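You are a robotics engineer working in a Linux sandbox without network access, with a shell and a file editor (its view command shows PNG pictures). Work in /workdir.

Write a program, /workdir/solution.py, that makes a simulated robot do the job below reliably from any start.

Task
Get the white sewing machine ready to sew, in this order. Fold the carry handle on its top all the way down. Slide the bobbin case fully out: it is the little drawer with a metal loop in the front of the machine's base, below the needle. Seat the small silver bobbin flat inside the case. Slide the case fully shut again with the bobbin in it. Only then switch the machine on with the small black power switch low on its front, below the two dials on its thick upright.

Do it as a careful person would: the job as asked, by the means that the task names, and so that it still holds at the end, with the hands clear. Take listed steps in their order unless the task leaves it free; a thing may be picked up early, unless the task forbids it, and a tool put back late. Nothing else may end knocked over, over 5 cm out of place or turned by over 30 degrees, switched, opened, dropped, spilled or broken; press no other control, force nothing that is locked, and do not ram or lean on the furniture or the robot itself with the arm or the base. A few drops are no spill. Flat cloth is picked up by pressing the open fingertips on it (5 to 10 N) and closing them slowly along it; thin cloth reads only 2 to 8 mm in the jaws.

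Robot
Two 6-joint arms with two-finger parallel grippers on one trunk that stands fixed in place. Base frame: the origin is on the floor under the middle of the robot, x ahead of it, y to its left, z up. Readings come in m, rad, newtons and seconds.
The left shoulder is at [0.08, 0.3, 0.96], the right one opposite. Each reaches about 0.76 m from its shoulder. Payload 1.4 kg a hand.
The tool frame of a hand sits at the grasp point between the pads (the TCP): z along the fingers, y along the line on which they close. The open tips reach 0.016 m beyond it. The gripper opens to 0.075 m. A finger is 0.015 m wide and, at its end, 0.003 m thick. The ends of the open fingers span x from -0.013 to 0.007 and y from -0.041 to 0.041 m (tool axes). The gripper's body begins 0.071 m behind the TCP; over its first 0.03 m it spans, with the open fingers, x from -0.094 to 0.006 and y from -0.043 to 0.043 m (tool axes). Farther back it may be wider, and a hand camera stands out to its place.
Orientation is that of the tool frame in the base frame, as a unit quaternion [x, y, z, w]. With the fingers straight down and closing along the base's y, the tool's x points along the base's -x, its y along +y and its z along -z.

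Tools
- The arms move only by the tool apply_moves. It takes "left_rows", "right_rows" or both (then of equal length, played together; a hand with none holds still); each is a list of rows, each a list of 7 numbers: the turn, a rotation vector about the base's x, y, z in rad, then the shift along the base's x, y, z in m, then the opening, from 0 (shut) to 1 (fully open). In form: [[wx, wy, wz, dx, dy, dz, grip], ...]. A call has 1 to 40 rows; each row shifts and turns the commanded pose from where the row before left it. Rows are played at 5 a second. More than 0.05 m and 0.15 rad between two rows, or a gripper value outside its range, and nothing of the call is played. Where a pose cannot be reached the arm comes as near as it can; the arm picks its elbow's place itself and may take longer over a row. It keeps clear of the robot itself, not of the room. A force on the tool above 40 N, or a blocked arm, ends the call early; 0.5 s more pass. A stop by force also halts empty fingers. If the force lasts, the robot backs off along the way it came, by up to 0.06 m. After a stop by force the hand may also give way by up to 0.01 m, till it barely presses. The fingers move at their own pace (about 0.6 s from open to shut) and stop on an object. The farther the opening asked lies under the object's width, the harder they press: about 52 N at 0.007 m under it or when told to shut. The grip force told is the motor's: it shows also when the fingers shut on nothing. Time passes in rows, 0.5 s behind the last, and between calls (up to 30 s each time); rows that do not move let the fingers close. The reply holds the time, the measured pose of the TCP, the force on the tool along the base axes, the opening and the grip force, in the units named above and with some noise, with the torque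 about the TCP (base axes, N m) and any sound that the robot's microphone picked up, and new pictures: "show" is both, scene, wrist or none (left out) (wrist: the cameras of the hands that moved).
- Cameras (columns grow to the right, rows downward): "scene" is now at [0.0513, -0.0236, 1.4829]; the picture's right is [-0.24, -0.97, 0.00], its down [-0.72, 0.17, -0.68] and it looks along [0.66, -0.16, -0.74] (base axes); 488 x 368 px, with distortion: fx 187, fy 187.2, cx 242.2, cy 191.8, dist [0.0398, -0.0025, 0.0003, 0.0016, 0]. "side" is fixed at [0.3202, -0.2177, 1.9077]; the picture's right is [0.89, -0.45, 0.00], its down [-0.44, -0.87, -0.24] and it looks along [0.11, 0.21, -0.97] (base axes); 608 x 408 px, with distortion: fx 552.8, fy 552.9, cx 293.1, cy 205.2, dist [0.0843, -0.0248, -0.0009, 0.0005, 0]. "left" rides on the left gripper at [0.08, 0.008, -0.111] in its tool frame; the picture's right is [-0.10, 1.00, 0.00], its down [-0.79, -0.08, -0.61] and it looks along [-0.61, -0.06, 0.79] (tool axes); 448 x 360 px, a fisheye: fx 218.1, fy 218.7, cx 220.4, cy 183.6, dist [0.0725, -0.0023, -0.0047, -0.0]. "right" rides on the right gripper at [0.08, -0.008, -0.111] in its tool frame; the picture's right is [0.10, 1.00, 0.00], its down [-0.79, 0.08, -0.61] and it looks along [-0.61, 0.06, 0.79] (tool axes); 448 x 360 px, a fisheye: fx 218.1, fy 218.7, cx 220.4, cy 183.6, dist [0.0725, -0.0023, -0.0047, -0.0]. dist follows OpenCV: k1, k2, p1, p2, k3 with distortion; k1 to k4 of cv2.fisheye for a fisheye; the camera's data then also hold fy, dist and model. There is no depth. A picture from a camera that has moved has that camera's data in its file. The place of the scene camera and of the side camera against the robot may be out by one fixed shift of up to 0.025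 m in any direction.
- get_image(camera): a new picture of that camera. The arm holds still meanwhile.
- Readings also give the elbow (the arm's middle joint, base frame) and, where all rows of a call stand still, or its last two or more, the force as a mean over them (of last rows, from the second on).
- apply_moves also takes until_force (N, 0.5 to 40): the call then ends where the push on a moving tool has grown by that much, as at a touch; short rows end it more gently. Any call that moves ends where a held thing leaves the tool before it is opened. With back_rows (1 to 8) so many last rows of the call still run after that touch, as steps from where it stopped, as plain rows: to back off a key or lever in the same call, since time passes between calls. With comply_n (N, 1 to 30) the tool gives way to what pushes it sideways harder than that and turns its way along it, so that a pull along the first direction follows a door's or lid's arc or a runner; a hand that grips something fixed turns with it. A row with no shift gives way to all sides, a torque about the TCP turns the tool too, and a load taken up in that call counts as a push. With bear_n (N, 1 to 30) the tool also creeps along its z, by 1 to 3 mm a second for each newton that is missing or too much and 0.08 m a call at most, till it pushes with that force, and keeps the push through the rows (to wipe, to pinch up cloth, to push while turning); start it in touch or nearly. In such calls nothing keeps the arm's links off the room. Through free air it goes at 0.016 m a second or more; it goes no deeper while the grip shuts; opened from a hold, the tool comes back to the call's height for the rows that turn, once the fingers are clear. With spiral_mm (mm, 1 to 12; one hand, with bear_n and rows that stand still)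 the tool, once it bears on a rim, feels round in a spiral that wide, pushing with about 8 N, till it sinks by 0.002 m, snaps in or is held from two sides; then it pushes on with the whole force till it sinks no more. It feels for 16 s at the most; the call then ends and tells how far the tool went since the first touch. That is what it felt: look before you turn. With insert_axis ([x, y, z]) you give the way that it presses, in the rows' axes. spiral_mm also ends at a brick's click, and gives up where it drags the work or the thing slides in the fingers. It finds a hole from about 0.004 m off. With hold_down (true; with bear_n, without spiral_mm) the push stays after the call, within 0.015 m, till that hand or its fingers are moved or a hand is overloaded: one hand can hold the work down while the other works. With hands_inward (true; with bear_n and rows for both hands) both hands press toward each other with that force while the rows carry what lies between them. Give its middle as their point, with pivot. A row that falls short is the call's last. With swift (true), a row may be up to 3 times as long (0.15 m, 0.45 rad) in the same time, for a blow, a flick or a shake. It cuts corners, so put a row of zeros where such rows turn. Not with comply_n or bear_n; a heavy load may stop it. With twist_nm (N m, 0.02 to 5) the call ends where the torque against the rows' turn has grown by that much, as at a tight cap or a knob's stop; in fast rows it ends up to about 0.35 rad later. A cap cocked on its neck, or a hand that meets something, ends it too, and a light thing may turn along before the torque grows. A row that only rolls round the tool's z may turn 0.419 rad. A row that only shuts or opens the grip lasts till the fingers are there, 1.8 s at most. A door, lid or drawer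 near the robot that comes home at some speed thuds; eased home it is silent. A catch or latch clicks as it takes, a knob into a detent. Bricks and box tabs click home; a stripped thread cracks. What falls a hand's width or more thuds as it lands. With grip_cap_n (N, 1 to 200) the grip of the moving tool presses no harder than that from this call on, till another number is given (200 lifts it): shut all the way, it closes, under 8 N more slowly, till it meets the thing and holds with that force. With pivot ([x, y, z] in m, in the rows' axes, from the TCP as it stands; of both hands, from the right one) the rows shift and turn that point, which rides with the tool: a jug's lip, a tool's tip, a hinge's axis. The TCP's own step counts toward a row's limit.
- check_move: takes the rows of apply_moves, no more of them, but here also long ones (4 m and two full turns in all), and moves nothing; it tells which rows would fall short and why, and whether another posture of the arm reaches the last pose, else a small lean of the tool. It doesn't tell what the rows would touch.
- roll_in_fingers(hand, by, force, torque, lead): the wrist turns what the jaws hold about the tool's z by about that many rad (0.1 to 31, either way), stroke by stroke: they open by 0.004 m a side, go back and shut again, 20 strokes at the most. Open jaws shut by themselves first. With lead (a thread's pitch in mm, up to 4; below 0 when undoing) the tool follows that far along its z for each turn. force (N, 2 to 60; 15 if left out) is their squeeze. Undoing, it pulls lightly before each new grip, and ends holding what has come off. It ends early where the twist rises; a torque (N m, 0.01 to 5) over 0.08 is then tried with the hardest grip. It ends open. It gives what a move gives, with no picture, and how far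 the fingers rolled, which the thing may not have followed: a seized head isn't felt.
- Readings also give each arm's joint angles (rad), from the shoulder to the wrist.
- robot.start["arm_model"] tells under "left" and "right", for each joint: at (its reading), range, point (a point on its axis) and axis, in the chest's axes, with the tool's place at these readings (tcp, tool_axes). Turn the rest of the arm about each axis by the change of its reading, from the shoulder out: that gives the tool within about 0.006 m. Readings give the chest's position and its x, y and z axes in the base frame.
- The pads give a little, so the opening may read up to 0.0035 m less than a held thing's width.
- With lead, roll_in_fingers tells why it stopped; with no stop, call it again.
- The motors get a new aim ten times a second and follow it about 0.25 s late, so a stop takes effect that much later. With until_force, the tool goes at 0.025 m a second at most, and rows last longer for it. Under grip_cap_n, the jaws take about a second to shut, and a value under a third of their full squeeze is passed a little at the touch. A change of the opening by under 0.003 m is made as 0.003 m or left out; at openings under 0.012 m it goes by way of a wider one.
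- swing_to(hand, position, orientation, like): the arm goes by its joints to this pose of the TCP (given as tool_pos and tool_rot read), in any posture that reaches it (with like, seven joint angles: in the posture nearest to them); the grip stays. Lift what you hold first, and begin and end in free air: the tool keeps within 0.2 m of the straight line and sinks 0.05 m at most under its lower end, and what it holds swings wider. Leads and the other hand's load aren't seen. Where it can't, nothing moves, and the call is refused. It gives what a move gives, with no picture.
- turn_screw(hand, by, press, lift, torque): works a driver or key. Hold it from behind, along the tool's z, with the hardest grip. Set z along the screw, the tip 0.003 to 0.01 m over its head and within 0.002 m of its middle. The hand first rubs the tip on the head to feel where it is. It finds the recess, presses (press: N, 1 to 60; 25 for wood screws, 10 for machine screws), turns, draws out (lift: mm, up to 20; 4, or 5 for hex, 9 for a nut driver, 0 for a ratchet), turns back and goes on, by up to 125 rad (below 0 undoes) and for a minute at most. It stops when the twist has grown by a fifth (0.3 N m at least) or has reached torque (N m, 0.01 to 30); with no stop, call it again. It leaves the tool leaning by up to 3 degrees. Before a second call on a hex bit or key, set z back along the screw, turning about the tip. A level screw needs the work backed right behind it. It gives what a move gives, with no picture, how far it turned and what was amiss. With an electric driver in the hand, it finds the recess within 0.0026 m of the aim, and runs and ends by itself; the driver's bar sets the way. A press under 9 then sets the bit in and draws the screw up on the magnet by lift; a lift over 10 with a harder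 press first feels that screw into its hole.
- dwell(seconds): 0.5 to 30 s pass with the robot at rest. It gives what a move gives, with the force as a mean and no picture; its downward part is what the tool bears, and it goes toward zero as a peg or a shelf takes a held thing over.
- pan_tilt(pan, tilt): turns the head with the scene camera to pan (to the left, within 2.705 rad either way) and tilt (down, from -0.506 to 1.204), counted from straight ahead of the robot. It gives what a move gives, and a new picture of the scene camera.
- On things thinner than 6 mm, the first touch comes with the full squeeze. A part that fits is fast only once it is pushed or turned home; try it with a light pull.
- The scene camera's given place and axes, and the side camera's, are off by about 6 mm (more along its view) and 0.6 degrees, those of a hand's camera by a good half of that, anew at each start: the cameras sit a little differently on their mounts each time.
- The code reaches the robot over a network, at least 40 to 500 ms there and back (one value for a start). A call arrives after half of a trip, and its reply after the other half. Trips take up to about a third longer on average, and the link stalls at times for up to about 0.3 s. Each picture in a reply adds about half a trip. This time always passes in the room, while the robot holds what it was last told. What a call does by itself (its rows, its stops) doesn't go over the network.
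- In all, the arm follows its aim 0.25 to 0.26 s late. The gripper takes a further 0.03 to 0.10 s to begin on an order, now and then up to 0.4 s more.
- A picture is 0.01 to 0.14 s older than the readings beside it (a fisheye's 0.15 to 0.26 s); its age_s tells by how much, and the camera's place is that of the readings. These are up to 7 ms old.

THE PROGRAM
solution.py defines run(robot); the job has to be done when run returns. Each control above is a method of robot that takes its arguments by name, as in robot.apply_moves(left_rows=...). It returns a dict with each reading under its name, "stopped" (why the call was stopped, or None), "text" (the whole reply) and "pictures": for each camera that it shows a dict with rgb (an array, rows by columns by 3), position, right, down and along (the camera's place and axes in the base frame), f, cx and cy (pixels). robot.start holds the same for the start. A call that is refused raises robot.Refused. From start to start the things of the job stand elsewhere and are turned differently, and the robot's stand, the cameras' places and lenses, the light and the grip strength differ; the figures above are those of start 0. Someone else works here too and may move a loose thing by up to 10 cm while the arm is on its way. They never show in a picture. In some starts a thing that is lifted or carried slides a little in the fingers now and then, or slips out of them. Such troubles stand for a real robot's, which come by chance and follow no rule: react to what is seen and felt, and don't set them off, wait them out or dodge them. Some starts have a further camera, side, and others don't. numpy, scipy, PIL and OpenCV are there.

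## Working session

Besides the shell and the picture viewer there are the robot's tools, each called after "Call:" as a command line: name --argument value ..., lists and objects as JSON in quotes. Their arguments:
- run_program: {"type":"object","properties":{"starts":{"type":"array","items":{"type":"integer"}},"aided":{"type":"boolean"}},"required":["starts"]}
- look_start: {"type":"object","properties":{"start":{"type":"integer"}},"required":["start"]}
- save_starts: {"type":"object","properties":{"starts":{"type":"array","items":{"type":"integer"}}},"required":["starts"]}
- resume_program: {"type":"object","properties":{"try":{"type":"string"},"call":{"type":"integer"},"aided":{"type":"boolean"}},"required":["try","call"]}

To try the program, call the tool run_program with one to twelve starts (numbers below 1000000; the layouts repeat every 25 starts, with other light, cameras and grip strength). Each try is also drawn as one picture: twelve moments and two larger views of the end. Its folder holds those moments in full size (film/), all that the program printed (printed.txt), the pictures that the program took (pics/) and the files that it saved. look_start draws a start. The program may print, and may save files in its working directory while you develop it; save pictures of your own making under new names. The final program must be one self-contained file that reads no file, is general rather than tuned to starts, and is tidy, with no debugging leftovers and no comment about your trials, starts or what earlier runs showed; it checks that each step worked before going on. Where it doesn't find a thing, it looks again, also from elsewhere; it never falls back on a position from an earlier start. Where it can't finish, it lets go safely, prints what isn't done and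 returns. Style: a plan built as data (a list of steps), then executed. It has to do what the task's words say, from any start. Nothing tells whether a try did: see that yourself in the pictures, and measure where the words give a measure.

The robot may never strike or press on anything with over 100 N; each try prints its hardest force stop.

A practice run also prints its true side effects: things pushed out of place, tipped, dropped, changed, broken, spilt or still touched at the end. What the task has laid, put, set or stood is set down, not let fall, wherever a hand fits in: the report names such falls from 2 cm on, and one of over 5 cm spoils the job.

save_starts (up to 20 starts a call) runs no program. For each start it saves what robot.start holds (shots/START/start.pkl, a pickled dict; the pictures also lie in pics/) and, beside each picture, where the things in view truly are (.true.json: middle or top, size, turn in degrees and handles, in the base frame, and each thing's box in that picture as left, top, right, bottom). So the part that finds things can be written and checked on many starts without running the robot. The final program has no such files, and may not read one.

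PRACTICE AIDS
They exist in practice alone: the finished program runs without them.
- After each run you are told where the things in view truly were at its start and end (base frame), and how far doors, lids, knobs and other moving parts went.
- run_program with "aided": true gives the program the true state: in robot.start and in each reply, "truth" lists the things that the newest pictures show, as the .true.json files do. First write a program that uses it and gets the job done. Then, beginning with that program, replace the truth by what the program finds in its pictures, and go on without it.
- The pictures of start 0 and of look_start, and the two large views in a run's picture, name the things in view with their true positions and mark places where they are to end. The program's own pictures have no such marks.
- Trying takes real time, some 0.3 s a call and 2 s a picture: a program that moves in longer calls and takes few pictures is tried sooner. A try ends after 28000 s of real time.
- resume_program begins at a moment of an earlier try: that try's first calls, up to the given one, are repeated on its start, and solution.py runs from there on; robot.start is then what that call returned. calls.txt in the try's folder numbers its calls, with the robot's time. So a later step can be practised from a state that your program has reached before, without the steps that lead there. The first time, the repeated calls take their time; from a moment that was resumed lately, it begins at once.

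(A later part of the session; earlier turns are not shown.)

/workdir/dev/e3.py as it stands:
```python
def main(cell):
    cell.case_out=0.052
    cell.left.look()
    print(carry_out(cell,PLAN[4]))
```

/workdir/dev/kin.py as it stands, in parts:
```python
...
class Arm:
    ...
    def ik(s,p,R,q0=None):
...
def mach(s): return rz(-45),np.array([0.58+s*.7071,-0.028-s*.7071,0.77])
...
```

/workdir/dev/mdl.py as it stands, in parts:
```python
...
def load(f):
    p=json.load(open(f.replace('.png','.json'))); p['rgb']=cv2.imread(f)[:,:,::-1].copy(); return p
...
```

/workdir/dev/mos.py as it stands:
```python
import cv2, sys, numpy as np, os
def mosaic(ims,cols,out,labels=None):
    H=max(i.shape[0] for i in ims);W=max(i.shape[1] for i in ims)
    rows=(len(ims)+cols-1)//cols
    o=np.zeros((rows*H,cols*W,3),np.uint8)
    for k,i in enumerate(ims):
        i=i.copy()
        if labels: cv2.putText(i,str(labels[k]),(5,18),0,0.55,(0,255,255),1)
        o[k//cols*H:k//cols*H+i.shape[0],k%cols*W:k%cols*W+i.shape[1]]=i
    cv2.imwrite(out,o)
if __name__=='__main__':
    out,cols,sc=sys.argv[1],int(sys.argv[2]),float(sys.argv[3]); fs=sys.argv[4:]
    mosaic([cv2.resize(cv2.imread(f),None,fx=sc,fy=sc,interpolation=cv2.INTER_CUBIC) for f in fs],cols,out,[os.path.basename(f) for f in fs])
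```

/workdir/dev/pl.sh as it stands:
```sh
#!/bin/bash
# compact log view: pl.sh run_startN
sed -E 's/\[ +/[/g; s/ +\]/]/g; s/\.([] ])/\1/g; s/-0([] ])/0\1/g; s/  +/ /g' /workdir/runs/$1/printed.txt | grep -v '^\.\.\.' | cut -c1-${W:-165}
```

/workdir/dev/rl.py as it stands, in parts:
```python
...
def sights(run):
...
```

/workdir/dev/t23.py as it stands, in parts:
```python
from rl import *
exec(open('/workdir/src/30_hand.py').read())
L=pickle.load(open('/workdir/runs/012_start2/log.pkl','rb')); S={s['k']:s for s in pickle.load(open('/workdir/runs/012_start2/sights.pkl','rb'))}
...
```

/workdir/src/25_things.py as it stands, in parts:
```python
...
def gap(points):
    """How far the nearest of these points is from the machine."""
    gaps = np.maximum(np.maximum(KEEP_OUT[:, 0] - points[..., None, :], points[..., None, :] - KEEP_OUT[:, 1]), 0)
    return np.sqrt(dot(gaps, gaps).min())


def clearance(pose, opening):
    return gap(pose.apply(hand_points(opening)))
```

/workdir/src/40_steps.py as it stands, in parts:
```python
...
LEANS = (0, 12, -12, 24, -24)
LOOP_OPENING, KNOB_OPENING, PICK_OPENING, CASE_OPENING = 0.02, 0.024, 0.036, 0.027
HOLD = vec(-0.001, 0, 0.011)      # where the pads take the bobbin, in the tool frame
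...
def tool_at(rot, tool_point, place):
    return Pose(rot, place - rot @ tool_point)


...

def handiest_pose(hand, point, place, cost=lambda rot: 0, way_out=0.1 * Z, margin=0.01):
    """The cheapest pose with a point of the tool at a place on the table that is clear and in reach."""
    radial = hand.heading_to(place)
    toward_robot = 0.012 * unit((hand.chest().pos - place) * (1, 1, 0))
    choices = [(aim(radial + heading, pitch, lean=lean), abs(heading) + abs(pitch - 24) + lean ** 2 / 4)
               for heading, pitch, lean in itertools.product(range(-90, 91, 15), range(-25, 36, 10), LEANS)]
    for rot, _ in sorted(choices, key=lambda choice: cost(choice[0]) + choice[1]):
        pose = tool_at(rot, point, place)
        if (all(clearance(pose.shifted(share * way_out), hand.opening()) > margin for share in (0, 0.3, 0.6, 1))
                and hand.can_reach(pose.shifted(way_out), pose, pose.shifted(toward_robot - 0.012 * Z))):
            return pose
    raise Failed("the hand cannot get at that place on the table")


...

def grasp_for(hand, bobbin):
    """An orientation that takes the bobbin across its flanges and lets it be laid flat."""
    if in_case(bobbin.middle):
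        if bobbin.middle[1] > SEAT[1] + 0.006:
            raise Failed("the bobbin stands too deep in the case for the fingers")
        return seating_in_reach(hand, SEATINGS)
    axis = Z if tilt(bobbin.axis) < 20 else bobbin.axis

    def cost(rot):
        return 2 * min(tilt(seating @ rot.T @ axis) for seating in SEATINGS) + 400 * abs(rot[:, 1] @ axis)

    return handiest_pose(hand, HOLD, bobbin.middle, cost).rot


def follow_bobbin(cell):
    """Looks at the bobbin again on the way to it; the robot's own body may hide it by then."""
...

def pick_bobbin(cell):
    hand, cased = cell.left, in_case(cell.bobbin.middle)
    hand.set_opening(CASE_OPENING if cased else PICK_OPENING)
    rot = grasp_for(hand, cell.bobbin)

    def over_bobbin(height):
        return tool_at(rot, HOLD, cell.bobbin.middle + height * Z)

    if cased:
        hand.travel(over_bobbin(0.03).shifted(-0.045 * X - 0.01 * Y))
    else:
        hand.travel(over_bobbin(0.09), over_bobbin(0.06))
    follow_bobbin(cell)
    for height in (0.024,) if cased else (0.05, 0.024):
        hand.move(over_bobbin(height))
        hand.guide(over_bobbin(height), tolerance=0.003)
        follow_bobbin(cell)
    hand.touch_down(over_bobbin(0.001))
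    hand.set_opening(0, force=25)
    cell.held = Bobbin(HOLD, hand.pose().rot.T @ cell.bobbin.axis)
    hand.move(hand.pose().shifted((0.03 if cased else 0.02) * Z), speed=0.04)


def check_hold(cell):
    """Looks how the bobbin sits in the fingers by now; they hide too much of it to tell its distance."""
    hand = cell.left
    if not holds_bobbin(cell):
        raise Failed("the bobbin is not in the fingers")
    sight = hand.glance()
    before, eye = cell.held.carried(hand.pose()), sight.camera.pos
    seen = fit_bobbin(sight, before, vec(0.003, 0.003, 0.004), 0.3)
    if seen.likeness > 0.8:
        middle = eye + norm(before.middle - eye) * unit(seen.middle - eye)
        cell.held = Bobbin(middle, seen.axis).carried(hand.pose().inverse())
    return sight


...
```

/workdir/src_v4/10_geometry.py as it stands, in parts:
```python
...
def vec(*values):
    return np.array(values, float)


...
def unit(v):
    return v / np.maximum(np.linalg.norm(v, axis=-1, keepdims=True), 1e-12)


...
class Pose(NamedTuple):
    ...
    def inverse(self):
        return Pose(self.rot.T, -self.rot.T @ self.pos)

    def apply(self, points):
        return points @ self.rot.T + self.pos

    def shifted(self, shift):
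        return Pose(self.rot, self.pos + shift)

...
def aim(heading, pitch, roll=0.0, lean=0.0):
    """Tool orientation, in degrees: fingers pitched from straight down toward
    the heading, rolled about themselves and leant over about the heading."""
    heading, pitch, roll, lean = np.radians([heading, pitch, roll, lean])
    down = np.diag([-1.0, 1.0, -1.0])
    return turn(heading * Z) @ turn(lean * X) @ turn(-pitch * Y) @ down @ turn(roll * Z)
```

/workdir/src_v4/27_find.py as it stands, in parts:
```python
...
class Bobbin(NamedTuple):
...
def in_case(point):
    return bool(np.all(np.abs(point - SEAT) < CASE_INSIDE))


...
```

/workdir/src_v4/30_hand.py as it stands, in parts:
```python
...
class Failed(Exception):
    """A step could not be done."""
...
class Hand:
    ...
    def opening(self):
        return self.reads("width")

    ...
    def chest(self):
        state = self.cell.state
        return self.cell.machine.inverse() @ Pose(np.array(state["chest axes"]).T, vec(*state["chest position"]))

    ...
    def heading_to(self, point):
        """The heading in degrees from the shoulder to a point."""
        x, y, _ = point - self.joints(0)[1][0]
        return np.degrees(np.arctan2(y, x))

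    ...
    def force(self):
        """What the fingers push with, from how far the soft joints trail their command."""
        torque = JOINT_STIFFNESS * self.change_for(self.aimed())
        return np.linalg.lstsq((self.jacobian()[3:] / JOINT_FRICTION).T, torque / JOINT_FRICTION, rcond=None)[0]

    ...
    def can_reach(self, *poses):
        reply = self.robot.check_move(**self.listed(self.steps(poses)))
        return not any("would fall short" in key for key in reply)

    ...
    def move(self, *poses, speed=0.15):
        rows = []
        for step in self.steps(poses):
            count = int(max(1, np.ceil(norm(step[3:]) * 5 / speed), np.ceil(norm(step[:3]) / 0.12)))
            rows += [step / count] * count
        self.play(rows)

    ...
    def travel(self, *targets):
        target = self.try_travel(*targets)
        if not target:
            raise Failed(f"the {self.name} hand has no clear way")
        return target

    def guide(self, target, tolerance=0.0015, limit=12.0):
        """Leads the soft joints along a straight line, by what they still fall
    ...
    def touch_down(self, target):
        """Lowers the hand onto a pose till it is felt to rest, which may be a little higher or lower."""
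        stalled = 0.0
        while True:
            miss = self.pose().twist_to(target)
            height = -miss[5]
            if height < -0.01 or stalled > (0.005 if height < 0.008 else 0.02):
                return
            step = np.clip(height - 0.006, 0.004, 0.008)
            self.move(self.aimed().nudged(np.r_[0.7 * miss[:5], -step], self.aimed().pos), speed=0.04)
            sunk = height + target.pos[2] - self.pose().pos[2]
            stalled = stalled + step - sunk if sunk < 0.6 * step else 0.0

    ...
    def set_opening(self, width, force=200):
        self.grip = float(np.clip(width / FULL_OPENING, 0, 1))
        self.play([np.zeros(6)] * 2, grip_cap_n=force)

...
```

Call:
resume_program --try "021_start103" --call 160 --aided true

```text
start 103: the program ran to its end; ended at 414 s after 204 calls; force stops 1, the hardest at 50 N; side effects: none; picture: runs/023_start103/film.png
truly, at the start (base frame, m): sewing machine carry handle middle [0.583, -0.018, 1.095], turned to 0.0 degrees (shut 0.0, open 85.0); bobbin case middle [0.436, 0.019, 0.806], slid to 0.0 (shut 0.0, open 0.052); bobbin middle [0.291, 0.177, 0.776], turned -42.0 degrees; sewing machine bobbin case top [0.445, 0.028, 0.803], turned -45.0 degrees; sewing machine power middle [0.639, -0.188, 0.865], slid to 0.0 (shut 0.0, open 0.01); sewing machine length dial middle [0.621, -0.178, 0.92], turned to 100.0 degrees (shut 0.0, open 150.0); presser foot lever middle [0.504, 0.053, 0.898], slid to 0.0 (shut 0.0, open 0.012); sewing machine start key middle [0.437, 0.041, 0.955], slid to -0.0 (shut 0.0, open 0.003); sewing machine stitch dial middle [0.62, -0.179, 0.995], turned to 0.0 degrees (shut 0.0, open 110.0); sewing machine reverse key middle [0.462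, 0.016, 0.955], slid to -0.0 (shut 0.0, open 0.003); sewing machine tension dial middle [0.493, -0.03, 1.02], turned to 50.0 degrees (shut 0.0, open 100.0); sewing machine middle [0.58, -0.028, 0.916], turned -45.0 degrees; sewing machine plug middle [0.749, -0.296, 0.88], turned -135.0 degrees; sewing machine handwheel middle [0.733, -0.181, 0.995], turned to 0.0 degrees (shut 0.0, open 360.0); sewing machine cord middle [0.76, -0.232, 0.789]; thread spool middle [0.682, -0.081, 1.09], turned 135.0 degrees
truly, at the end (base frame, m): sewing machine carry handle middle [0.562, -0.04, 1.067], turned to 85.0 degrees (shut 0.0, open 85.0); bobbin case middle [0.4, -0.017, 0.806], slid to 0.0519 (shut 0.0, open 0.052); bobbin middle [0.404, -0.004, 0.809], turned 135.0 degrees; sewing machine bobbin case top [0.409, -0.008, 0.803], turned -45.0 degrees; sewing machine power middle [0.639, -0.188, 0.865], slid to 0.0 (shut 0.0, open 0.01); sewing machine start key middle [0.437, 0.041, 0.955], slid to -0.0 (shut 0.0, open 0.003); sewing machine reverse key middle [0.462, 0.016, 0.955], slid to -0.0 (shut 0.0, open 0.003); presser foot lever middle [0.505, 0.054, 0.897], slid to 0.0004 (shut 0.0, open 0.012); sewing machine tension dial middle [0.493, -0.03, 1.02], turned to 50.0 degrees (shut 0.0, open 100.0); sewing machine length dial middle [0.621, -0.178, 0.92], turned to 100.0 degrees (shut 0.0, open 150.0); sewing machine middle [0.58, -0.028, 0.916], turned -45.0 degrees; sewing machine stitch dial middle [0.62, -0.179, 0.995], turned to 0.0 degrees (shut 0.0, open 110.0); sewing machine plug middle [0.749, -0.296, 0.88], turned -135.0 degrees; sewing machine handwheel middle [0.733, -0.181, 0.995], turned to -0.0 degrees (shut 0.0, open 360.0); thread spool middle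 [0.682, -0.081, 1.09], turned 135.0 degrees; sewing machine cord middle [0.76, -0.232, 0.789]
truly, parts that move: sewing machine carry handle turns from 0 (shut) to 85 (open) degrees: 0 at the start, 0 to 85 on the way, 85 at the end; bobbin case slides from 0 (shut) to 52 (open) mm: 0 at the start, 0 to 52 on the way, 51.9 at the end; sewing machine power slides from 0 (shut) to 10 (open) mm: 0 at the start, 0 to 0 on the way, 0 at the end; sewing machine length dial turns from 0 (shut) to 150 (open) degrees: 100 at the start, 100 to 100 on the way, 100 at the end; presser foot lever slides from 0 (shut) to 12 (open) mm: 0 at the start, 0 to 0.4 on the way, 0.4 at the end; sewing machine start key slides from 0 (shut) to 3 (open) mm: -0 at the start, -0 to -0 on the way, -0 at the end; sewing machine stitch dial turns from 0 (shut) to 110 (open) degrees: 0 at the start, 0 to 0 on the way, 0 at the end; sewing machine reverse key slides from 0 (shut) to 3 (open) mm: -0 at the start, -0 to -0 on the way, -0 at the end
..................................................................................................................................................................................................................................................................................................................................................................................................................................................................................................................................................................................................................................................................................................................................................................................................................................................................................................................................................................................................................................................................................................................................................................................................................................................................................................................................................................................................................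.................................................................................................................................................................................................................................................................................................................................................................................................................................................................................................................................................................................................................................................................................................................................................................................................................................................................................................................................................................................................................................................................................................................................................................................
```

```bash
cd /workdir; W=170 dev/pl.sh 023_start103 | grep -v '^ short' | sed 's/| H85.0 //; s/P0.0 //; s/M\[0.58, -0.028\]-45.0//' | head -130; grep -c short runs/023_start103/printed.txt
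```

```text
8 look 0.74 198 d[-10.8 18.4 -10.4][-1.2 5.4 1.7] now[-191.8 -115.2 105.8]
== seat the bobbin in the case 188.1
9 open l at[-191.8 -115.2 105.8] F[-0.1 0 0.1] w0.027 C0.052 B[-163 -108 6]180 
10 look 0.74 198 d[0.1 0 0][0 0 0] now[-191.7 -115.2 105.8]
 spot [-163 -107.9 5.3] tilt 6 like 0.97 C0.052 B[-163 -108 6]180 
11 open l at[-191.7 -115.1 105.7] F[-0.1 0 0.2] w0.0 C0.052 B[-163 -108 6]180 
12 travel l at[-191.7 -115.1 105.7] F[-0.1 0 0.2] w0.0 C0.052 B[-163 -108 6]180 
Trouble with 'seat the bobbin in the case': the left hand has no clear way.
15 open l at[-191.7 -115 105.7] F[0 0 0] w0.027 C0.052 B[-163 -108 6]180 
16 look 0.74 199 d[0 -0.2 0.1][0 0 0] now[-191.7 -115.2 105.7]
 spot [-162.7 -107.8 4.8] tilt 5 like 0.97 C0.052 B[-163 -108 6]180 
17 open l at[-191.7 -115.2 105.7] F[0 0 0] w0.0 C0.052 B[-163 -108 6]180 
18 travel l at[-191.7 -115.2 105.7] F[0 0 0] w0.0 C0.052 B[-163 -108 6]180 
Trouble with 'seat the bobbin in the case': the left hand has no clear way.
21 open l at[-191.7 -115.2 105.7] F[0 0 0] w0.027 C0.052 B[-163 -108 6]180 
22 look 0.73 197 d[0 0 0][0 0 0] now[-191.6 -115.2 105.7]
 spot [-162.7 -107.8 4.7] tilt 5 like 0.97 C0.052 B[-163 -108 6]180 
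23 open l at[-191.6 -115.2 105.7] F[0 0 0] w0.0 C0.052 B[-163 -108 6]180 
24 travel l at[-191.6 -115.2 105.7] F[0 0 0] w0.0 C0.052 B[-163 -108 6]180 
Trouble with 'seat the bobbin in the case': the left hand has no clear way.
27 open l at[-191.6 -115.2 105.7] F[0 0 0] w0.027 C0.052 B[-163 -108 6]180 
28 look 0.74 198 d[0 0 0][0 0 0] now[-191.7 -115.2 105.7]
 spot [-163.3 -108 5.7] tilt 5 like 0.97 C0.052 B[-163 -108 6]180 
29 open l at[-191.7 -115.2 105.7] F[0 0 0] w0.0 C0.052 B[-163 -108 6]180 
32 travel l at[-211.7 -114.7 53.2] miss[-2.6 -2.1 -3.9][0 0.8 -0.4] F[0.2 0.4 0.1] w0.0 C0.052 B[-163 -108 6]180 
33 look 0.68 179 d[2.2 0.1 -4.3][-0.3 -0.6 -0.9] now[-209.5 -114.6 48.9]
38 guide l at[-169.1 -112.1 34.9] miss[0 0.5 -0.2][0.1 0 0.2] F[-0.1 0.2 -0.4] w0.0 C0.052 B[-163 -108 6]180 
39 press4.0 l at[-174.1 -116.2 26.3] miss[-5 -3.6 -0.8][-0.5 1.3 -0.4] F[2 1.1 -6] w0.0 C0.052 B[-163 -108 6]180 
40 press4.0 l at[-236.5 -115.3 15.7] miss[-7.4 -2.6 -11.4][-0.6 2.7 -0.3] F[-0.6 0.2 -1] w0.0 C0.052 B[-182 -107 10]90 
43 open l at[-248.3 -114.5 49.4] F[-2 -0.8 3.8] w0.036 C0.052 B[-182 -107 10]90 
44 look 0.66 152 d[-1.1 1.2 1.4][0.3 0.1 0.6] now[-249.5 -113.3 50.8]
 spot [-177.6 -103.5 6.4] tilt 89 like 0.96 C0.052 B[-182 -107 10]90 
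45 open l at[-249.3 -113.4 50.9] F[-1.9 -0.8 3.6] w0.036 C0.052 B[-182 -107 10]90 
Trouble with 'seat the bobbin in the case': the hand cannot get at that place on the table.
48 open l at[-250.6 -113.1 50.1] F[0.3 0 0] w0.027 C0.052 B[-182 -107 10]90 
49 look 0.65 146 d[0 -0.4 0.7][0.1 -0.1 0] now[-250.6 -113.6 50.8]
 spot [-177.5 -103.4 6.4] tilt 89 like 0.94 C0.052 B[-182 -107 10]90 
50 open l at[-250.8 -113.2 50.6] F[0 -0.1 0.5] w0.0 C0.052 B[-182 -107 10]90 
53 travel l at[-226.7 -104.1 60.5] miss[-2.5 -0.2 -1.1][0.3 0.1 0.3] F[-0.6 -0.1 1] w0.0 C0.052 B[-182 -107 10]90 
54 look 0.79 153 d[-0.1 -3.5 -2.9][-0.9 0.9 0.2] now[-226.8 -107.6 57.6]
59 guide l at[-184.1 -104.8 39.2] miss[0 -0.9 -0.4][-0.1 0.1 -0.1] F[0.4 0.3 -0.8] w0.0 C0.052 B[-182 -107 10]90 
60 press4.0 l at[-185.7 -104.7 34.9] miss[-1.5 -0.8 3.3][-0.1 0.4 0] F[3.3 0.4 -8.2] w0.0 C0.052 B[-182 -107 10]91 
61 press4.0 l at[-260.1 -106.9 15.7] miss[-16 -3 -15.9][-0.1 4.3 0] F[-1.2 0.3 1.2] w0.0 C0.052 B[-180 -107 10]90 
64 open l at[-273.7 -107.2 51.4] F[-1.4 -0.1 3] w0.036 C0.052 B[-180 -107 10]90 
65 look 0.81 84 d[-1.9 -0.8 2.1][-0.2 0.2 -0.4] now[-275.6 -108 53.5]
 spot [-181.7 -107.1 9.6] tilt 90 like 0.95 C0.052 B[-180 -107 10]90 
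66 open l at[-275.4 -108 53.7] F[-1.7 -0.1 3.4] w0.036 C0.052 B[-180 -107 10]90 
Trouble with 'seat the bobbin in the case': the hand cannot get at that place on the table.
69 open l at[-275.7 -108.2 53.2] F[-0.1 0 0.3] w0.027 C0.052 B[-180 -107 10]90 
70 look 0.82 93 d[-0.2 -0.2 0.6][0 -0.1 0.2] now[-275.8 -108.4 53.8]
 spot [-182.6 -107.7 10.3] tilt 89 like 0.96 C0.052 B[-180 -107 10]90 
71 open l at[-275.8 -108.7 53.9] F[0.2 0.1 -0.2] w0.0 C0.052 B[-180 -107 10]90 
74 travel l at[-227.3 -107.3 65.8] miss[-0.6 0.6 -0.6][-0.1 -0.2 -0.1] F[-1 -0.2 1.7] w0.0 C0.052 B[-180 -107 10]90 
75 look 0.84 148 d[1.5 2.1 1.2][0.4 -0.1 0.7] now[-225.7 -105.2 67.1]
81 guide l at[-185.4 -108.5 44.4] miss[1.2 -0.5 0][-0.1 0.1 0.1] F[0.1 -0.1 -0.2] w0.0 C0.052 B[-180 -107 10]90 
82 press4.0 l at[-194.3 -109.1 32.5] miss[-7.6 -1.2 -3.9][-0.5 1.9 0.1] F[1.2 0.4 -4.6] w0.0 C0.052 B[-180 -107 10]90 
83 press4.0 l at[-265.5 -108.3 20.4] miss[-18.8 -0.4 -16][-0.3 4.7 0.3] F[-0.2 0 1.3] w0.0 C0.052 B[-193 -108 6]0 
86 open l at[-280 -108.4 54.9] F[-1 -0.1 3.8] w0.036 C0.052 B[-193 -108 6]0 
87 look 0.81 75 d[-1.3 -2.1 3][-0.1 0.2 -0.2] now[-281.3 -110.5 57.8]
 spot [-189.6 -107.1 2.5] tilt 2 like 0.97 C0.052 B[-193 -108 6]0 
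88 open l at[-281.2 -110.5 57.9] F[-1.2 -0.1 4.2] w0.036 C0.052 B[-193 -108 6]0 
91 travel l at[-197.8 -113 100] miss[-3.5 0.5 -0.1][-0.4 0 -0.4] F[-1.8 -0.4 2.6] w0.036 C0.052 B[-193 -108 6]0 
92 look 0.73 276 d[5.1 4.9 -7.8][0.8 -1.1 -0.9] now[-192.7 -108.1 92.2]
 fit [-192.8 -106.2 3.7] tilt 1 like 0.97 from [-189.6 -107.1 2.5] C0.052 B[-193 -108 6]0 
93 guide l at[-196.9 -112.9 63.5] miss[0.6 -0.3 2.1][-0.3 -0.6 -0.1] F[-0.7 0 0.7] w0.036 C0.052 B[-193 -108 6]0 
94 look 0.62 198 d[-0.4 1.3 0.4][0.1 0.1 0] now[-197.3 -111.6 64]
 fit [-192.4 -104.9 3.4] tilt 3 like 0.97 from [-192.8 -106.2 3.7] C0.052 B[-193 -108 6]0 
95 guide l at[-197.4 -111.9 36.2] miss[-0.2 -0.7 1][-0.2 -0.4 -0.1] F[-0.2 0.2 0] w0.036 C0.052 B[-193 -108 6]0 
96 look 0.56 151 d[-0.4 -0.2 0.2][-0.1 0.1 0.1] now[-197.7 -112.1 36.4]
 fit [-192.4 -104 3.6] tilt 3 like 0.97 from [-192.4 -104.9 3.4] C0.052 B[-193 -108 6]0 
104 touch l at[-198.3 -110.4 20.5] miss[-1.2 0 8.1][0.8 0.3 -0.4] F[21.4 6.1 -25.9] w0.0362 C0.052 B[-193 -108 6]0 
 STOPPED stopped in row 1 (left hand): the force on the tool passed its limit at 50 N (the readings are from after the stop); the commanded pose is now the measured one
Trouble with 'seat the bobbin in the case': the left hand was stopped: stopped in row 1 (left hand): the force on the tool passed its limit at 50 N (the readings are from
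108 open l at[-190.3 -108.1 24.6] F[-0.6 0.1 0] w0.0338 C0.052 B[-185 -103 6]0 
112 open l at[-200.1 -107.8 61.1] F[-1 -0.4 1.4] w0.0267 C0.052 B[-185 -103 6]0 
113 look 0.61 191 d[0.6 -0.5 -1][0 -0.1 -0.2] now[-199.5 -108.3 60]
 spot [-183.1 -99.6 4] tilt 4 like 0.98 C0.052 B[-185 -103 6]0 
114 open l at[-199.4 -107.8 60.5] F[-1.4 -0.6 1.9] w0.0 C0.052 B[-185 -103 6]0 
117 travel l at[-227 -103.9 58.2] miss[-0.1 -0.7 2.2][0 -0.4 0.1] F[0.4 0.4 -1.1] w0.0 C0.052 B[-185 -103 6]0 
118 look 0.85 142 d[-3 -2.7 5][-0.2 0.7 1] now[-230 -106.6 63.3]
126 guide l at[-185.5 -103.3 34] miss[1.3 -0.1 0][0 0 0] F[0.2 0.4 -0.5] w0.0 C0.052 B[-185 -103 6]0 
127 press4.0 l at[-189.8 -105.7 27.2] miss[-2.9 -2.5 1.2][-0.4 0.9 -0.2] F[1.8 0.9 -6.5] w0.0 C0.052 B[-185 -103 6]0 
128 press4.0 l at[-250.6 -104 17] miss[-3.7 -0.8 -9][-0.2 1.6 -0.1] F[-1.3 -0.5 -0.4] w0.0 C0.052 B[-186 -100 6]0 
131 open l at[-263.6 -104.1 52.1] F[-0.6 -0.3 1.6] w0.036 C0.052 B[-186 -100 6]0 
132 look 0.76 111 d[-1.7 1.1 0.4][-0.1 0.2 0] now[-265.3 -103 52.5]
 spot [-185.6 -99.5 4.5] tilt 1 like 0.98 C0.052 B[-186 -100 6]0 
133 open l at[-265.2 -103 52.6] F[-0.6 -0.3 1.5] w0.036 C0.052 B[-186 -100 6]0 
Trouble with 'seat the bobbin in the case': the hand cannot get at that place on the table.
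136 open l at[-265.4 -102.7 52.2] F[-0.1 -0.1 0.4] w0.027 C0.052 B[-186 -100 6]0 
137 look 0.76 116 d[0 -0.4 0.8][0 -0.1 0] now[-265.5 -103.1 53]
 spot [-186.6 -99.7 5.2] tilt 3 like 0.98 C0.052 B[-186 -100 6]0 
138 open l at[-265.3 -103.4 53] F[0 0 0.1] w0.0 C0.052 B[-186 -100 6]0 
141 travel l at[-231.5 -103.1 58.7] miss[-1.2 0.3 1.5][-0.2 -0.1 -0.1] F[-0.1 -0.1 0.4] w0.0 C0.052 B[-186 -100 6]0 
142 look 0.85 136 d[1.2 -0.1 -1.1][0 0 0] now[-230.3 -103.2 57.5]
148 guide l at[-189.2 -103.2 35.2] miss[1.2 0.2 0.1][0.3 0.1 -0.3] F[0.4 0.2 -0.4] w0.0 C0.052 B[-186 -100 6]0 
149 press4.0 l at[-192.9 -104.1 27.3] miss[-2.5 -0.7 0.2][-0.1 1 -0.3] F[1.5 0.4 -5.8] w0.0 C0.052 B[-186 -100 6]0 
150 press4.0 l at[-256.3 -103.7 16.9] miss[-5.9 -0.3 -10.2][-0.4 2.1 -0.4] F[-1.6 -0.8 0.9] w0.0 C0.052 B[-213 -100 6]0 
153 open l at[-268.9 -102.6 51.5] F[-1.3 -0.9 3.4] w0.036 C0.052 B[-213 -100 6]0 
154 look 0.74 105 d[-1.2 -1.1 0.6][0 0 -0.1] now[-270.1 -103.7 52.2]
 spot [-212.6 -99.7 5] tilt 2 like 0.96 C0.052 B[-213 -100 6]0 
155 open l at[-270 -103.7 52.3] F[-1.3 -0.9 3.3] w0.036 C0.052 B[-213 -100 6]0 
158 travel l at[-218.9 -104.5 103.8] miss[-1.8 0.6 0.3][-0.4 -0.1 -0.4] F[-0.8 -0.5 1.9] w0.036 C0.052 B[-213 -100 6]0 
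159 look 0.79 226 d[2.2 2 -1.4][0.1 -0.9 -0.5] now[-216.7 -102.5 102.4]
 fit [-212.3 -98.9 4.3] tilt 1 like 0.97 from [-212.6 -99.7 5] C0.052 B[-213 -100 6]0 
162 guide l at[-217.5 -104.3 60] miss[-0.6 0.1 -2.7][-0.2 0.1 0.1] F[-1 -0.2 2.3] w0.036 C0.052 B[-213 -100 6]0 
163 look 0.74 179 d[-0.3 0.6 0.3][-0.2 0 0] now[-217.8 -103.7 60.3]
 fit [-211 -97.3 3.2] tilt 2 like 0.97 from [-212.3 -98.9 4.3] C0.052 B[-213 -100 6]0 
165 guide l at[-215.9 -102 35] miss[-0.4 0.7 -0.6][0.1 -0.1 -0.2] F[0.2 0.3 -0.6] w0.036 C0.052 B[-213 -100 6]0 
166 look 0.60 95 d[0.4 -0.7 0][0 -0.1 -0.2] now[-215.5 -102.7 35.1]
 fit [-209.4 -95 2.4] tilt 4 like 0.97 from [-211 -97.3 3.2] C0.052 B[-213 -100 6]0 
171 touch l at[-212.2 -100.6 16.5] miss[1.7 0 4.6][0.3 -0.4 -0.1] F[2.8 1.4 -5.4] w0.036 C0.052 B[-213 -100 6]0 
172 open l at[-211 -100.7 16.3] F[2.4 1.3 -5.1] w0.019 C0.052 B[-210 -101 6]0 
174 look 0.59 99 d[-0.4 -0.6 -1.4][-0.1 0.1 0] now[-214.8 -100.7 28.8]
 fit [-207.5 -92.3 12.2] tilt 3 like 0.98 from [-210.3 -95.2 20.4] C0.052 B[-215 -102 18]1 
177 travel l at[-203.1 -131.3 45.1] miss[-0.8 2.1 1.8][0 -0.4 0.2] F[-0.6 -0.5 1.1] w0.019 C0.052 B[-207 -127 36]15 
179 travel l at[-190.6 -120.6 70.8] miss[-3.2 0.8 -6.5][0.1 0.9 -0.1] F[-1.1 -0.5 2.8] w0.019 C0.052 B[-195 -119 61]16 
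180 look 0.82 190 d[-0.5 -0.1 0.6][0.2 0.9 0.6] now[-191.1 -120.6 71.4]
184 guide l at[-176.7 -116.3 77.4] miss[0.6 -0.9 0.2][-0.2 0.1 -0.1] F[-0.3 0.3 0.6] w0.019 C0.052 B[-180 -114 67]14 
185 look 0.76 201 d[0.4 0.1 0][0 -0.1 0.1] now[-176.3 -116.2 77.4]
189 guide l at[-137.5 -114.3 75.5] miss[-0.2 0.1 0.3][0.2 0.2 -0.2] F[-0.3 0.1 0.5] w0.019 C0.052 B[-141 -112 65]14 
190 look 0.71 237 d[0 0 0.3][-0.1 -0.1 -0.2] now[-137.6 -114.3 75.8]
 fit [-129.4 -111.2 57.8] tilt 12 like 0.98 from [-135.2 -112 61.7] C0.052 B[-141 -112 66]14 
197 touch l at[-137.6 -111.3 51.3] miss[-0.2 0.4 -3.7][0 -0.1 0.1] F[2.6 0.5 -4.5] w0.019 C0.052 B[-141 -109 42]14 
198 open l at[-137.1 -109.8 52.3] F[2.7 0.2 -5] w0.027 C0.0519 B[-141 -107 39]0 
202 guide l at[-136.2 -117.2 88.2] miss[1.2 -1.5 1.2][-0.3 -0.5 -0.3] F[-1.7 -0.4 3.6] w0.027 C0.0519 B[-141 -107 39]0 
204 travel l at[-172 -140 96.7] miss[-0.9 0.8 -5.7][-0.1 1 -0.1] F[-0.6 -0.3 1.7] w0.027 C0.0519 B[-141 -107 39]0 
205 look 0.75 234 d[0.6 3.7 -2.8][0.4 0.1 -0.1] now[-171.4 -136.3 93.9]
 spot [-138.3 -106.1 36.9] tilt 5 like 0.94 C0.0519 B[-141 -107 39]0 
True
real 363 sim None C0.0519 B[-141 -107 39]0 
0
```

```bash
cd /workdir/dev; cat rl.py | head -40; cat > t42.py <<'E'
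from mdl import *
for f in sorted(glob.glob('/workdir/src/[345]*.py')): exec(compile(open(f).read(),f,'exec'))
run='/workdir/runs/023_start103'
L=pickle.load(open(run+'/log.pkl','rb')); S=pickle.load(open(run+'/sights.pkl','rb'))
ims=[]
for s in S:
    if s['k'] in (92,94,96,113,166,174):
        T=Pose(*s['tool']); print(s['k'],T.pos,T.rot.round(2).tolist(),clearance(T,0.036))
        ims.append(L[s['k']-1][1]['pictures']['left']['rgb'][:,:,::-1])
cv2.imwrite('a.png',np.vstack([np.hstack(ims[:3]),np.hstack(ims[3:6])]))
for k in range(96,108):
    (n,a),r=L[k]; print(k,n,r.get('left_tool_pos'),r.get('left_contact_force'),r.get('left_width'))
E
python3 t42.py
```

```text
from par import *
def runlog(run):
    run=glob.glob(f'/workdir/runs/{run}_*')[0] if len(run)<=4 else run; return pickle.load(open(run+'/log.pkl','rb')),int(run.split('start')[1])
def tr(r,name):
    for t in r.get('truth') or []:
        if t['name']==name: return t
def views(run,cams=('left','right')):
    L,st=runlog(run); M=true_machine(st); out=[]; case=0
    for cam in cams:
        S=[];last=None
        for i,(tag,r) in enumerate(L):
            if 'left_tool_pos' in r: last=r
            if tr(r,'bobbin case'): case=tr(r,'bobbin case')['now']
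            if cam in r['pictures']:
                T=Pose(Rotation.from_quat(last[cam+'_tool_rot']).as_matrix(),vec(*last[cam+'_tool_pos']))
                S.append(dict(start=st,cam=cam,pic=r['pictures'][cam],tool=T,w=last[cam+'_width'],k=i+1,case=case,reply=r,q=last[cam+'_joint angles']))
        mount=calib(S[:3]); tw=None
        for s in S:
            v=View(s['pic'])
            for h in hand_hulls(s['w']): v.cover(mount.inverse().apply(h))
            T=M.inverse()@s['tool']; g=T@mount; m=machine_model(s['case'])
            starts=[np.zeros(6)]+[np.r_[k*.05*a,0,0,0] for a in np.eye(3) for k in(-1,1)]+([tw] if tw is not None else [])
            f=max([fit_camera(v,m,g,[.06]*3+[.006]*3,T.pos,start=w) for w in starts],key=lambda f:f.support)
            s.update(view=v,guess=g,camera=f.camera,about=T.pos,T=T,mount=mount,arg=(s['case'],),share=f.share,support=f.support,fit=f)
            if f.share>0.5 or tw is None: tw=np.r_[turn_between(g.rot,f.camera.rot),(f.camera@mount.inverse()).pos-T.pos]
            out.append(s)
    return out
def draw(I,polys,centre,half=60,size=600,gamma=0.7,label=True):
    v=I['view']; cam=I['camera']; c=v.project(cam.inverse().apply(np.array(centre,float))); x0,y0=np.rint(c-half).astype(int); sc=size/(2*half)
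    im=cv2.copyMakeBorder(I['pic']['rgb'][:,:,::-1],400,400,400,400,0)[y0+400:y0+400+2*half,x0+400:x0+400+2*half]
    im=cv2.resize((255*(im/255.)**gamma).astype(np.uint8),(size,size),interpolation=cv2.INTER_CUBIC)
    for P,col in polys:
        px=(v.project(cam.inverse().apply(np.array(P,float)))-(x0,y0)+.5)*sc-.5
        cv2.polylines(im,[np.rint(px*8).astype(np.int32)],False,col,1,cv2.LINE_AA,3)
    if label: cv2.putText(im,f"{I['start']} {I['cam']} {I['k']}",(5,18),0,.55,(0,255,255),1)
    return im
def sights(run):
    run=glob.glob(f'/workdir/runs/{run}*')[0]; L=pickle.load(open(run+'/log.pkl','rb')); S=pickle.load(open(run+'/sights.pkl','rb')); st=int(run.split('start')[1])
    for s in S:
        r=L[s['k']-1][1]; s['pic']=r['pictures'][s['hand']]; v=View(s['pic']); s['camera']=Pose(*s['camera']); s['tool']=Pose(*s['tool']); s['mount']=Pose(*s['mount'])
92 [-0.1927 -0.1081  0.0922] [[0.06, -0.88, 0.46], [-0.85, 0.2, 0.49], [-0.53, -0.42, -0.74]] 0.009057255775655849
94 [-0.1973 -0.1116  0.064 ] [[0.07, -0.89, 0.44], [-0.85, 0.18, 0.5], [-0.52, -0.42, -0.75]] 0.011757031305028679
96 [-0.1977 -0.1121  0.0364] [[0.07, -0.89, 0.44], [-0.85, 0.17, 0.5], [-0.52, -0.41, -0.75]] 0.011788885412891179
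113 [-0.1995 -0.1083  0.06  ] [[0.09, -0.89, 0.45], [-0.84, 0.18, 0.52], [-0.54, -0.42, -0.73]] 0.008345060863854453
166 [-0.2155 -0.1027  0.0351] [[-0.53, -0.76, 0.37], [-0.63, 0.64, 0.44], [-0.58, -0.0, -0.82]] 0.008808657422442691
174 [-0.2148 -0.1007  0.0288] [[-0.53, -0.77, 0.37], [-0.62, 0.64, 0.45], [-0.58, 0.01, -0.82]] 0.006923410425606051
96 apply_moves [0.3528, 0.0125, 0.8162] [0.2, 0.4, 1.9] 0.036
97 apply_moves [0.3521, 0.0139, 0.8095] [-0.7, 1.0, 4.0] 0.036
98 apply_moves [0.3518, 0.0139, 0.8088] [-3.2, 0.6, 8.2] 0.036
99 apply_moves [0.3521, 0.0143, 0.8084] [-6.5, 4.3, 13.6] 0.036
100 apply_moves [0.352, 0.0141, 0.8078] [-11.5, 6.5, 18.4] 0.036
101 apply_moves [0.352, 0.0142, 0.8074] [-12.3, 7.0, 20.3] 0.036
102 apply_moves [0.3524, 0.0142, 0.8069] [-15.0, 7.8, 24.7] 0.0362
103 apply_moves [0.3523, 0.0144, 0.8062] [-18.0, 10.7, 30.0] 0.0362
104 apply_moves [0.3577, 0.0134, 0.8075] [0.2, -1.4, 0.7] 0.0217
105 swing_to [0.358, 0.0133, 0.8078] [-0.6, 0.2, -0.7] 0.0217
106 swing_to [0.358, 0.0133, 0.8078] [-0.5, 0.7, 0.3] 0.0217
107 apply_moves [0.3596, 0.0104, 0.8103] [0.6, -0.2, 0.6] 0.0338
```

View /workdir/dev/a.png

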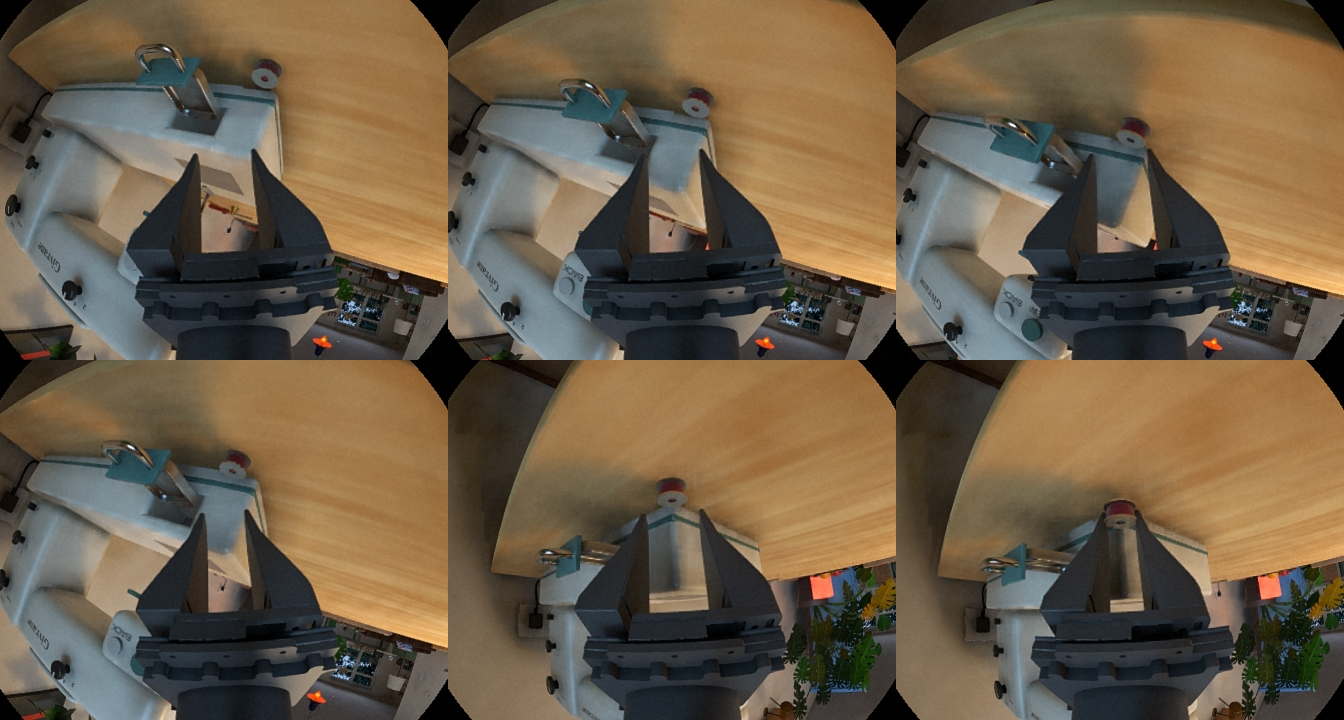

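```bash
cd /workdir/dev; cat > t41.py <<'E'
from mdl import *
for f in sorted(glob.glob('/workdir/src/[345]*.py')): exec(compile(open(f).read(),f,'exec'))
import kin
from multiprocessing import Pool
R,t=kin.mach(0); M=Pose(R,t); sh=M.inverse().apply(vec(0.08,0.3,0.96))
A=kin.Arm('left'); W=float(sys.argv[1]); MG=float(sys.argv[2])
def best(p):
    p=vec(*p,0.006); d=p-sh; radial=np.degrees(np.arctan2(d[1],d[0]))
    ch=sorted([(abs(h)+abs(pi-24)+3*abs(l),h,pi,l) for h,pi,l in itertools.product(range(-90,91,15),[*range(-25,36,10),42],(0,12,-12))])
    for c,h,pi,l in ch:
        pose=tool_at(aim(radial+h,pi,lean=l),HOLD,p); back=-pose.rot[:,2]
        if all(clearance(pose.shifted(s*back),W)>MG for s in (0,0.02,0.04,0.07)):
            B=M@pose
            if A.ik(B.pos,B.rot)[1]<1e-3: return f'{h:3d},{pi:3d},{l:3d}'
    return '     -     '
xs=np.arange(-0.24,-0.15,0.01); ys=[0.05,0,-0.05,-0.08,-0.096,-0.105,-0.115,-0.125,-0.14,-0.155,-0.17]
with Pool(2) as P: r=P.map(best,[(x,y) for y in ys for x in xs])
print('     ',' '.join(f'{x*1000:12.0f}' for x in xs))
for i,y in enumerate(ys): print(f'{y*1000:5.0f} ','  '.join(r[i*len(xs):(i+1)*len(xs)]))
E
python3 t41.py 0.036 0.01;  python3 t41.py 0.03 0.003
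```

```text
              -240         -230         -220         -210         -200         -190         -180         -170         -160
   50    0, 35,  0    0, 42,  0  -15, 42,  0       -            -            -            -            -            -     
    0    0, 35,  0    0, 42,  0  -15, 42,  0       -            -            -            -            -            -     
  -50    0, 25,  0    0, 35,  0  -15, 42,  0       -            -            -            -            -            -     
  -80    0, 25,  0    0, 35,  0    0, 42,  0       -            -            -            -            -            -     
  -96    0, 25,  0    0, 35,  0    0, 35,  0   45, 42,-12       -            -            -            -            -     
 -105    0, 25,  0    0, 25,  0    0, 35,  0   15, 42,  0   60, 42,-12       -            -            -            -     
 -115    0, 25,  0    0, 35,  0    0, 35,  0   15, 42,  0   30, 42,  0   45, 42,  0       -            -            -     
 -125    0, 25,  0    0, 25,  0    0, 35,  0   15, 42,  0    0, 25, 12    0, 25, 12   15, 42, 12       -            -     
 -140    0, 25,  0    0, 25,  0    0, 25,  0    0, 35,  0    0, 42,  0   15, 35,  0    0, 42, 12       -            -     
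 -155    0, 25,  0    0, 25,  0    0, 25,  0    0, 25,  0    0, 35,  0   15, 25,  0   15, 35,  0       -            -     
 -170    0, 25,  0    0, 25,  0    0, 25,  0    0, 25,  0    0, 25,  0    0, 25,  0    0, 35,  0       -            -     
              -240         -230         -220         -210         -200         -190         -180         -170         -160
   50    0, 35,  0    0, 42,  0    0, 42,  0       -            -            -            -            -            -     
    0    0, 35,  0    0, 35,  0    0, 42,  0       -            -            -            -            -            -     
  -50    0, 25,  0    0, 25,  0    0, 35,  0       -            -            -            -            -            -     
  -80    0, 25,  0    0, 25,  0    0, 35,  0    0, 42,  0       -            -            -            -            -     
  -96    0, 25,  0    0, 25,  0    0, 35,  0    0, 42,  0   60, 42,  0       -            -            -            -     
 -105    0, 25,  0    0, 25,  0    0, 35,  0    0, 42,  0   30, 42,  0   45, 42,-12   60, 42,-12       -            -     
 -115    0, 25,  0    0, 25,  0    0, 35,  0    0, 42,  0   15, 42,  0    0, 25, 12    0, 35, 12    0, 42, 12       -     
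 -125    0, 25,  0    0, 25,  0    0, 25,  0    0, 25,  0    0, 25,  0    0, 35,  0    0, 42,  0   15, 42,  0       -     
 -140    0, 25,  0    0, 25,  0    0, 25,  0    0, 25,  0    0, 25,  0    0, 35,  0   15, 35,  0   15, 42,  0       -     
 -155    0, 25,  0    0, 25,  0    0, 25,  0    0, 25,  0    0, 25,  0    0, 25,  0    0, 25,  0    0, 42,  0       -     
 -170    0, 25,  0    0, 25,  0    0, 25,  0    0, 25,  0    0, 25,  0    0, 25,  0    0, 25,  0    0, 42,  0   45, 42,-12
```

```bash
cd /workdir; cp src_v4/40_steps.py src/40_steps.py; python3 - <<'E'
p='src/40_steps.py'; s=open(p).read()
old=s[s.index('def handiest_pose('):s.index('def grasp_for(')]
new='''def hemmed_in(place):
    return gap(place + 0.025 * Z) < 0.045


def way_down(place):
    """Shifts through which the hand comes down on a place: from above, or near the machine from the side."""
    return [vec(-0.045, -0.01, 0.03), 0.024 * Z] if hemmed_in(place) else [0.09 * Z, 0.05 * Z, 0.024 * Z]


def handiest_pose(hand, place, cost):
    """The cheapest pose with the pads at a place on the table that is clear and in reach."""
    radial, shifts, margin = hand.heading_to(place), way_down(place), 0.004 if hemmed_in(place) else 0.01
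    toward_robot = 0.012 * unit((hand.chest().pos - place) * (1, 1, 0))
    choices = [(aim(radial + heading, pitch, lean=lean), abs(heading) + abs(pitch - 24) + 3 * abs(lean))
               for heading, pitch, lean in itertools.product(range(-90, 91, 15), PICK_PITCHES, (0, 12, -12))]
    for rot, _ in sorted(choices, key=lambda choice: cost(choice[0]) + choice[1]):
        pose = tool_at(rot, HOLD, place)
        if (all(clearance(pose.shifted(shift), hand.opening()) > margin for shift in (*shifts, 0))
                and hand.can_reach(pose.shifted(shifts[0]), pose, pose.shifted(toward_robot - 0.012 * Z))):
            return pose
    raise Failed("the hand cannot get at that place on the table")


'''
s=s.replace(old,new)
s=s.replace("LOOP_OPENING, KNOB_OPENING, PICK","PICK_PITCHES = (-25, -15, -5, 5, 15, 25, 35, 42)\nLOOP_OPENING, KNOB_OPENING, PICK")
old=s[s.index('def pick_bobbin('):s.index('def check_hold(')]
new='''def pick_bobbin(cell):
    hand, place = cell.left, cell.bobbin.middle
    hand.set_opening(CASE_OPENING if hemmed_in(place) else PICK_OPENING)
    rot, (first, *shifts) = grasp_for(hand, cell.bobbin), way_down(place)

    def by_bobbin(shift):
        return tool_at(rot, HOLD, cell.bobbin.middle + shift)

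    hand.travel(by_bobbin(first), by_bobbin(0.7 * first))
    follow_bobbin(cell)
    for shift in shifts:
        hand.move(by_bobbin(shift))
        hand.guide(by_bobbin(shift), tolerance=0.003)
        follow_bobbin(cell)
    hand.touch_down(by_bobbin(0.001 * Z))
    hand.set_opening(0, force=25)
    cell.held = Bobbin(HOLD, hand.pose().rot.T @ cell.bobbin.axis)
    hand.move(hand.pose().shifted((0.03 if in_case(place) else 0.02) * Z), speed=0.04)


'''
s=s.replace(old,new)
open(p,'w').write(s)
p='src/30_hand.py'; s=open(p).read()
s=s.replace("if height < -0.01 or stalled > (0.005 if height < 0.008 else 0.02):","if height < -0.01 or stalled > (0.005 if height < 0.008 else 0.02) or self.force()[2] < -18:")
open(p,'w').write(s)
E
cd dev; cat > t41.py <<'E'
from mdl import *
for f in sorted(glob.glob('/workdir/src/[345]*.py')): exec(compile(open(f).read(),f,'exec'))
import kin
from multiprocessing import Pool
R,t=kin.mach(0); M=Pose(R,t); sh=M.inverse().apply(vec(0.08,0.3,0.96))
A=kin.Arm('left')
def best(p):
    p=vec(*p,0.006); d=p-sh; radial=np.degrees(np.arctan2(d[1],d[0])); hm=hemmed_in(p)
    ch=sorted([(abs(h)+abs(pi-24)+3*abs(l),h,pi,l) for h,pi,l in itertools.product(range(-90,91,15),PICK_PITCHES,(0,12,-12))])
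    for c,h,pi,l in ch:
        pose=tool_at(aim(radial+h,pi,lean=l),HOLD,p)
        if all(clearance(pose.shifted(s),CASE_OPENING if hm else PICK_OPENING)>(0.004 if hm else 0.01) for s in (*way_down(p),0)):
            B=M@pose
            if A.ik(B.pos,B.rot)[1]<1e-3: return f'{h:3d},{pi:3d},{l:3d}'+'* '[not hm]
    return '     -      '
xs=np.arange(-0.256,-0.15,0.01); ys=[0.1,0.05,0,-0.05,-0.08,-0.096,-0.105,-0.115,-0.125,-0.14,-0.155,-0.17]
with Pool(2) as P: r=P.map(best,[(x,y) for y in ys for x in xs])
print('     ',' '.join(f'{x*1000:12.0f}' for x in xs))
for i,y in enumerate(ys): print(f'{y*1000:5.0f} ',' '.join(r[i*len(xs):(i+1)*len(xs)]))
E
python3 t41.py
```

```text
              -256         -246         -236         -226         -216         -206         -196         -186         -176         -166         -156
  100    0, 25,  0    0, 35,  0    0, 35,  0*   0, 42,  0*   0, 25,-12* -45, 42,  0* -90, 42,  0*  60,-25,-12*      -            -            -      
   50    0, 42,  0  -15, 42,  0    0, 42,  0* -15, 35,  0* -30, 42,  0*      -            -            -            -            -            -      
    0    0, 35,  0    0, 42,  0    0, 35,  0*   0, 42,  0* -15, 42,  0*      -            -            -            -            -            -      
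  -50    0, 25,  0    0, 35,  0    0, 25,  0*   0, 35,  0*   0, 42,  0*      -            -            -            -            -            -      
  -80    0, 25,  0    0, 35,  0    0, 25,  0*   0, 35,  0*   0, 35,  0*      -            -            -            -            -            -      
  -96    0, 25,  0    0, 35,  0    0, 25,  0*   0, 35,  0*   0, 35,  0*  15, 42,  0*      -            -            -            -            -      
 -105    0, 25,  0    0, 35,  0    0, 25,  0*   0, 35,  0*   0, 35,  0*  15, 42,  0*  45, 42,  0*  60, 42,-12*      -            -            -      
 -115    0, 25,  0    0, 35,  0    0, 35,  0    0, 25,  0*   0, 35,  0*  15, 35,  0*   0, 25, 12*   0, 25, 12*   0, 35, 12*      -            -      
 -125    0, 25,  0    0, 25,  0    0, 25,  0    0, 35,  0    0, 25,  0*   0, 25,  0*   0, 35,  0*   0, 42,  0*  15, 35,  0*      -            -      
 -140    0, 25,  0    0, 25,  0    0, 25,  0    0, 25,  0    0, 35,  0    0, 35,  0    0, 35,  0*  15, 25,  0*  15, 35,  0*      -            -      
 -155    0, 25,  0    0, 25,  0    0, 25,  0    0, 25,  0    0, 25,  0    0, 25,  0    0, 25,  0*   0, 25,  0*   0, 35,  0*      -            -      
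 -170    0, 25,  0    0, 25,  0    0, 25,  0    0, 25,  0    0, 25,  0    0, 25,  0    0, 25,  0*   0, 25,  0*   0, 35,  0*  30, 42,  0*      -      
```

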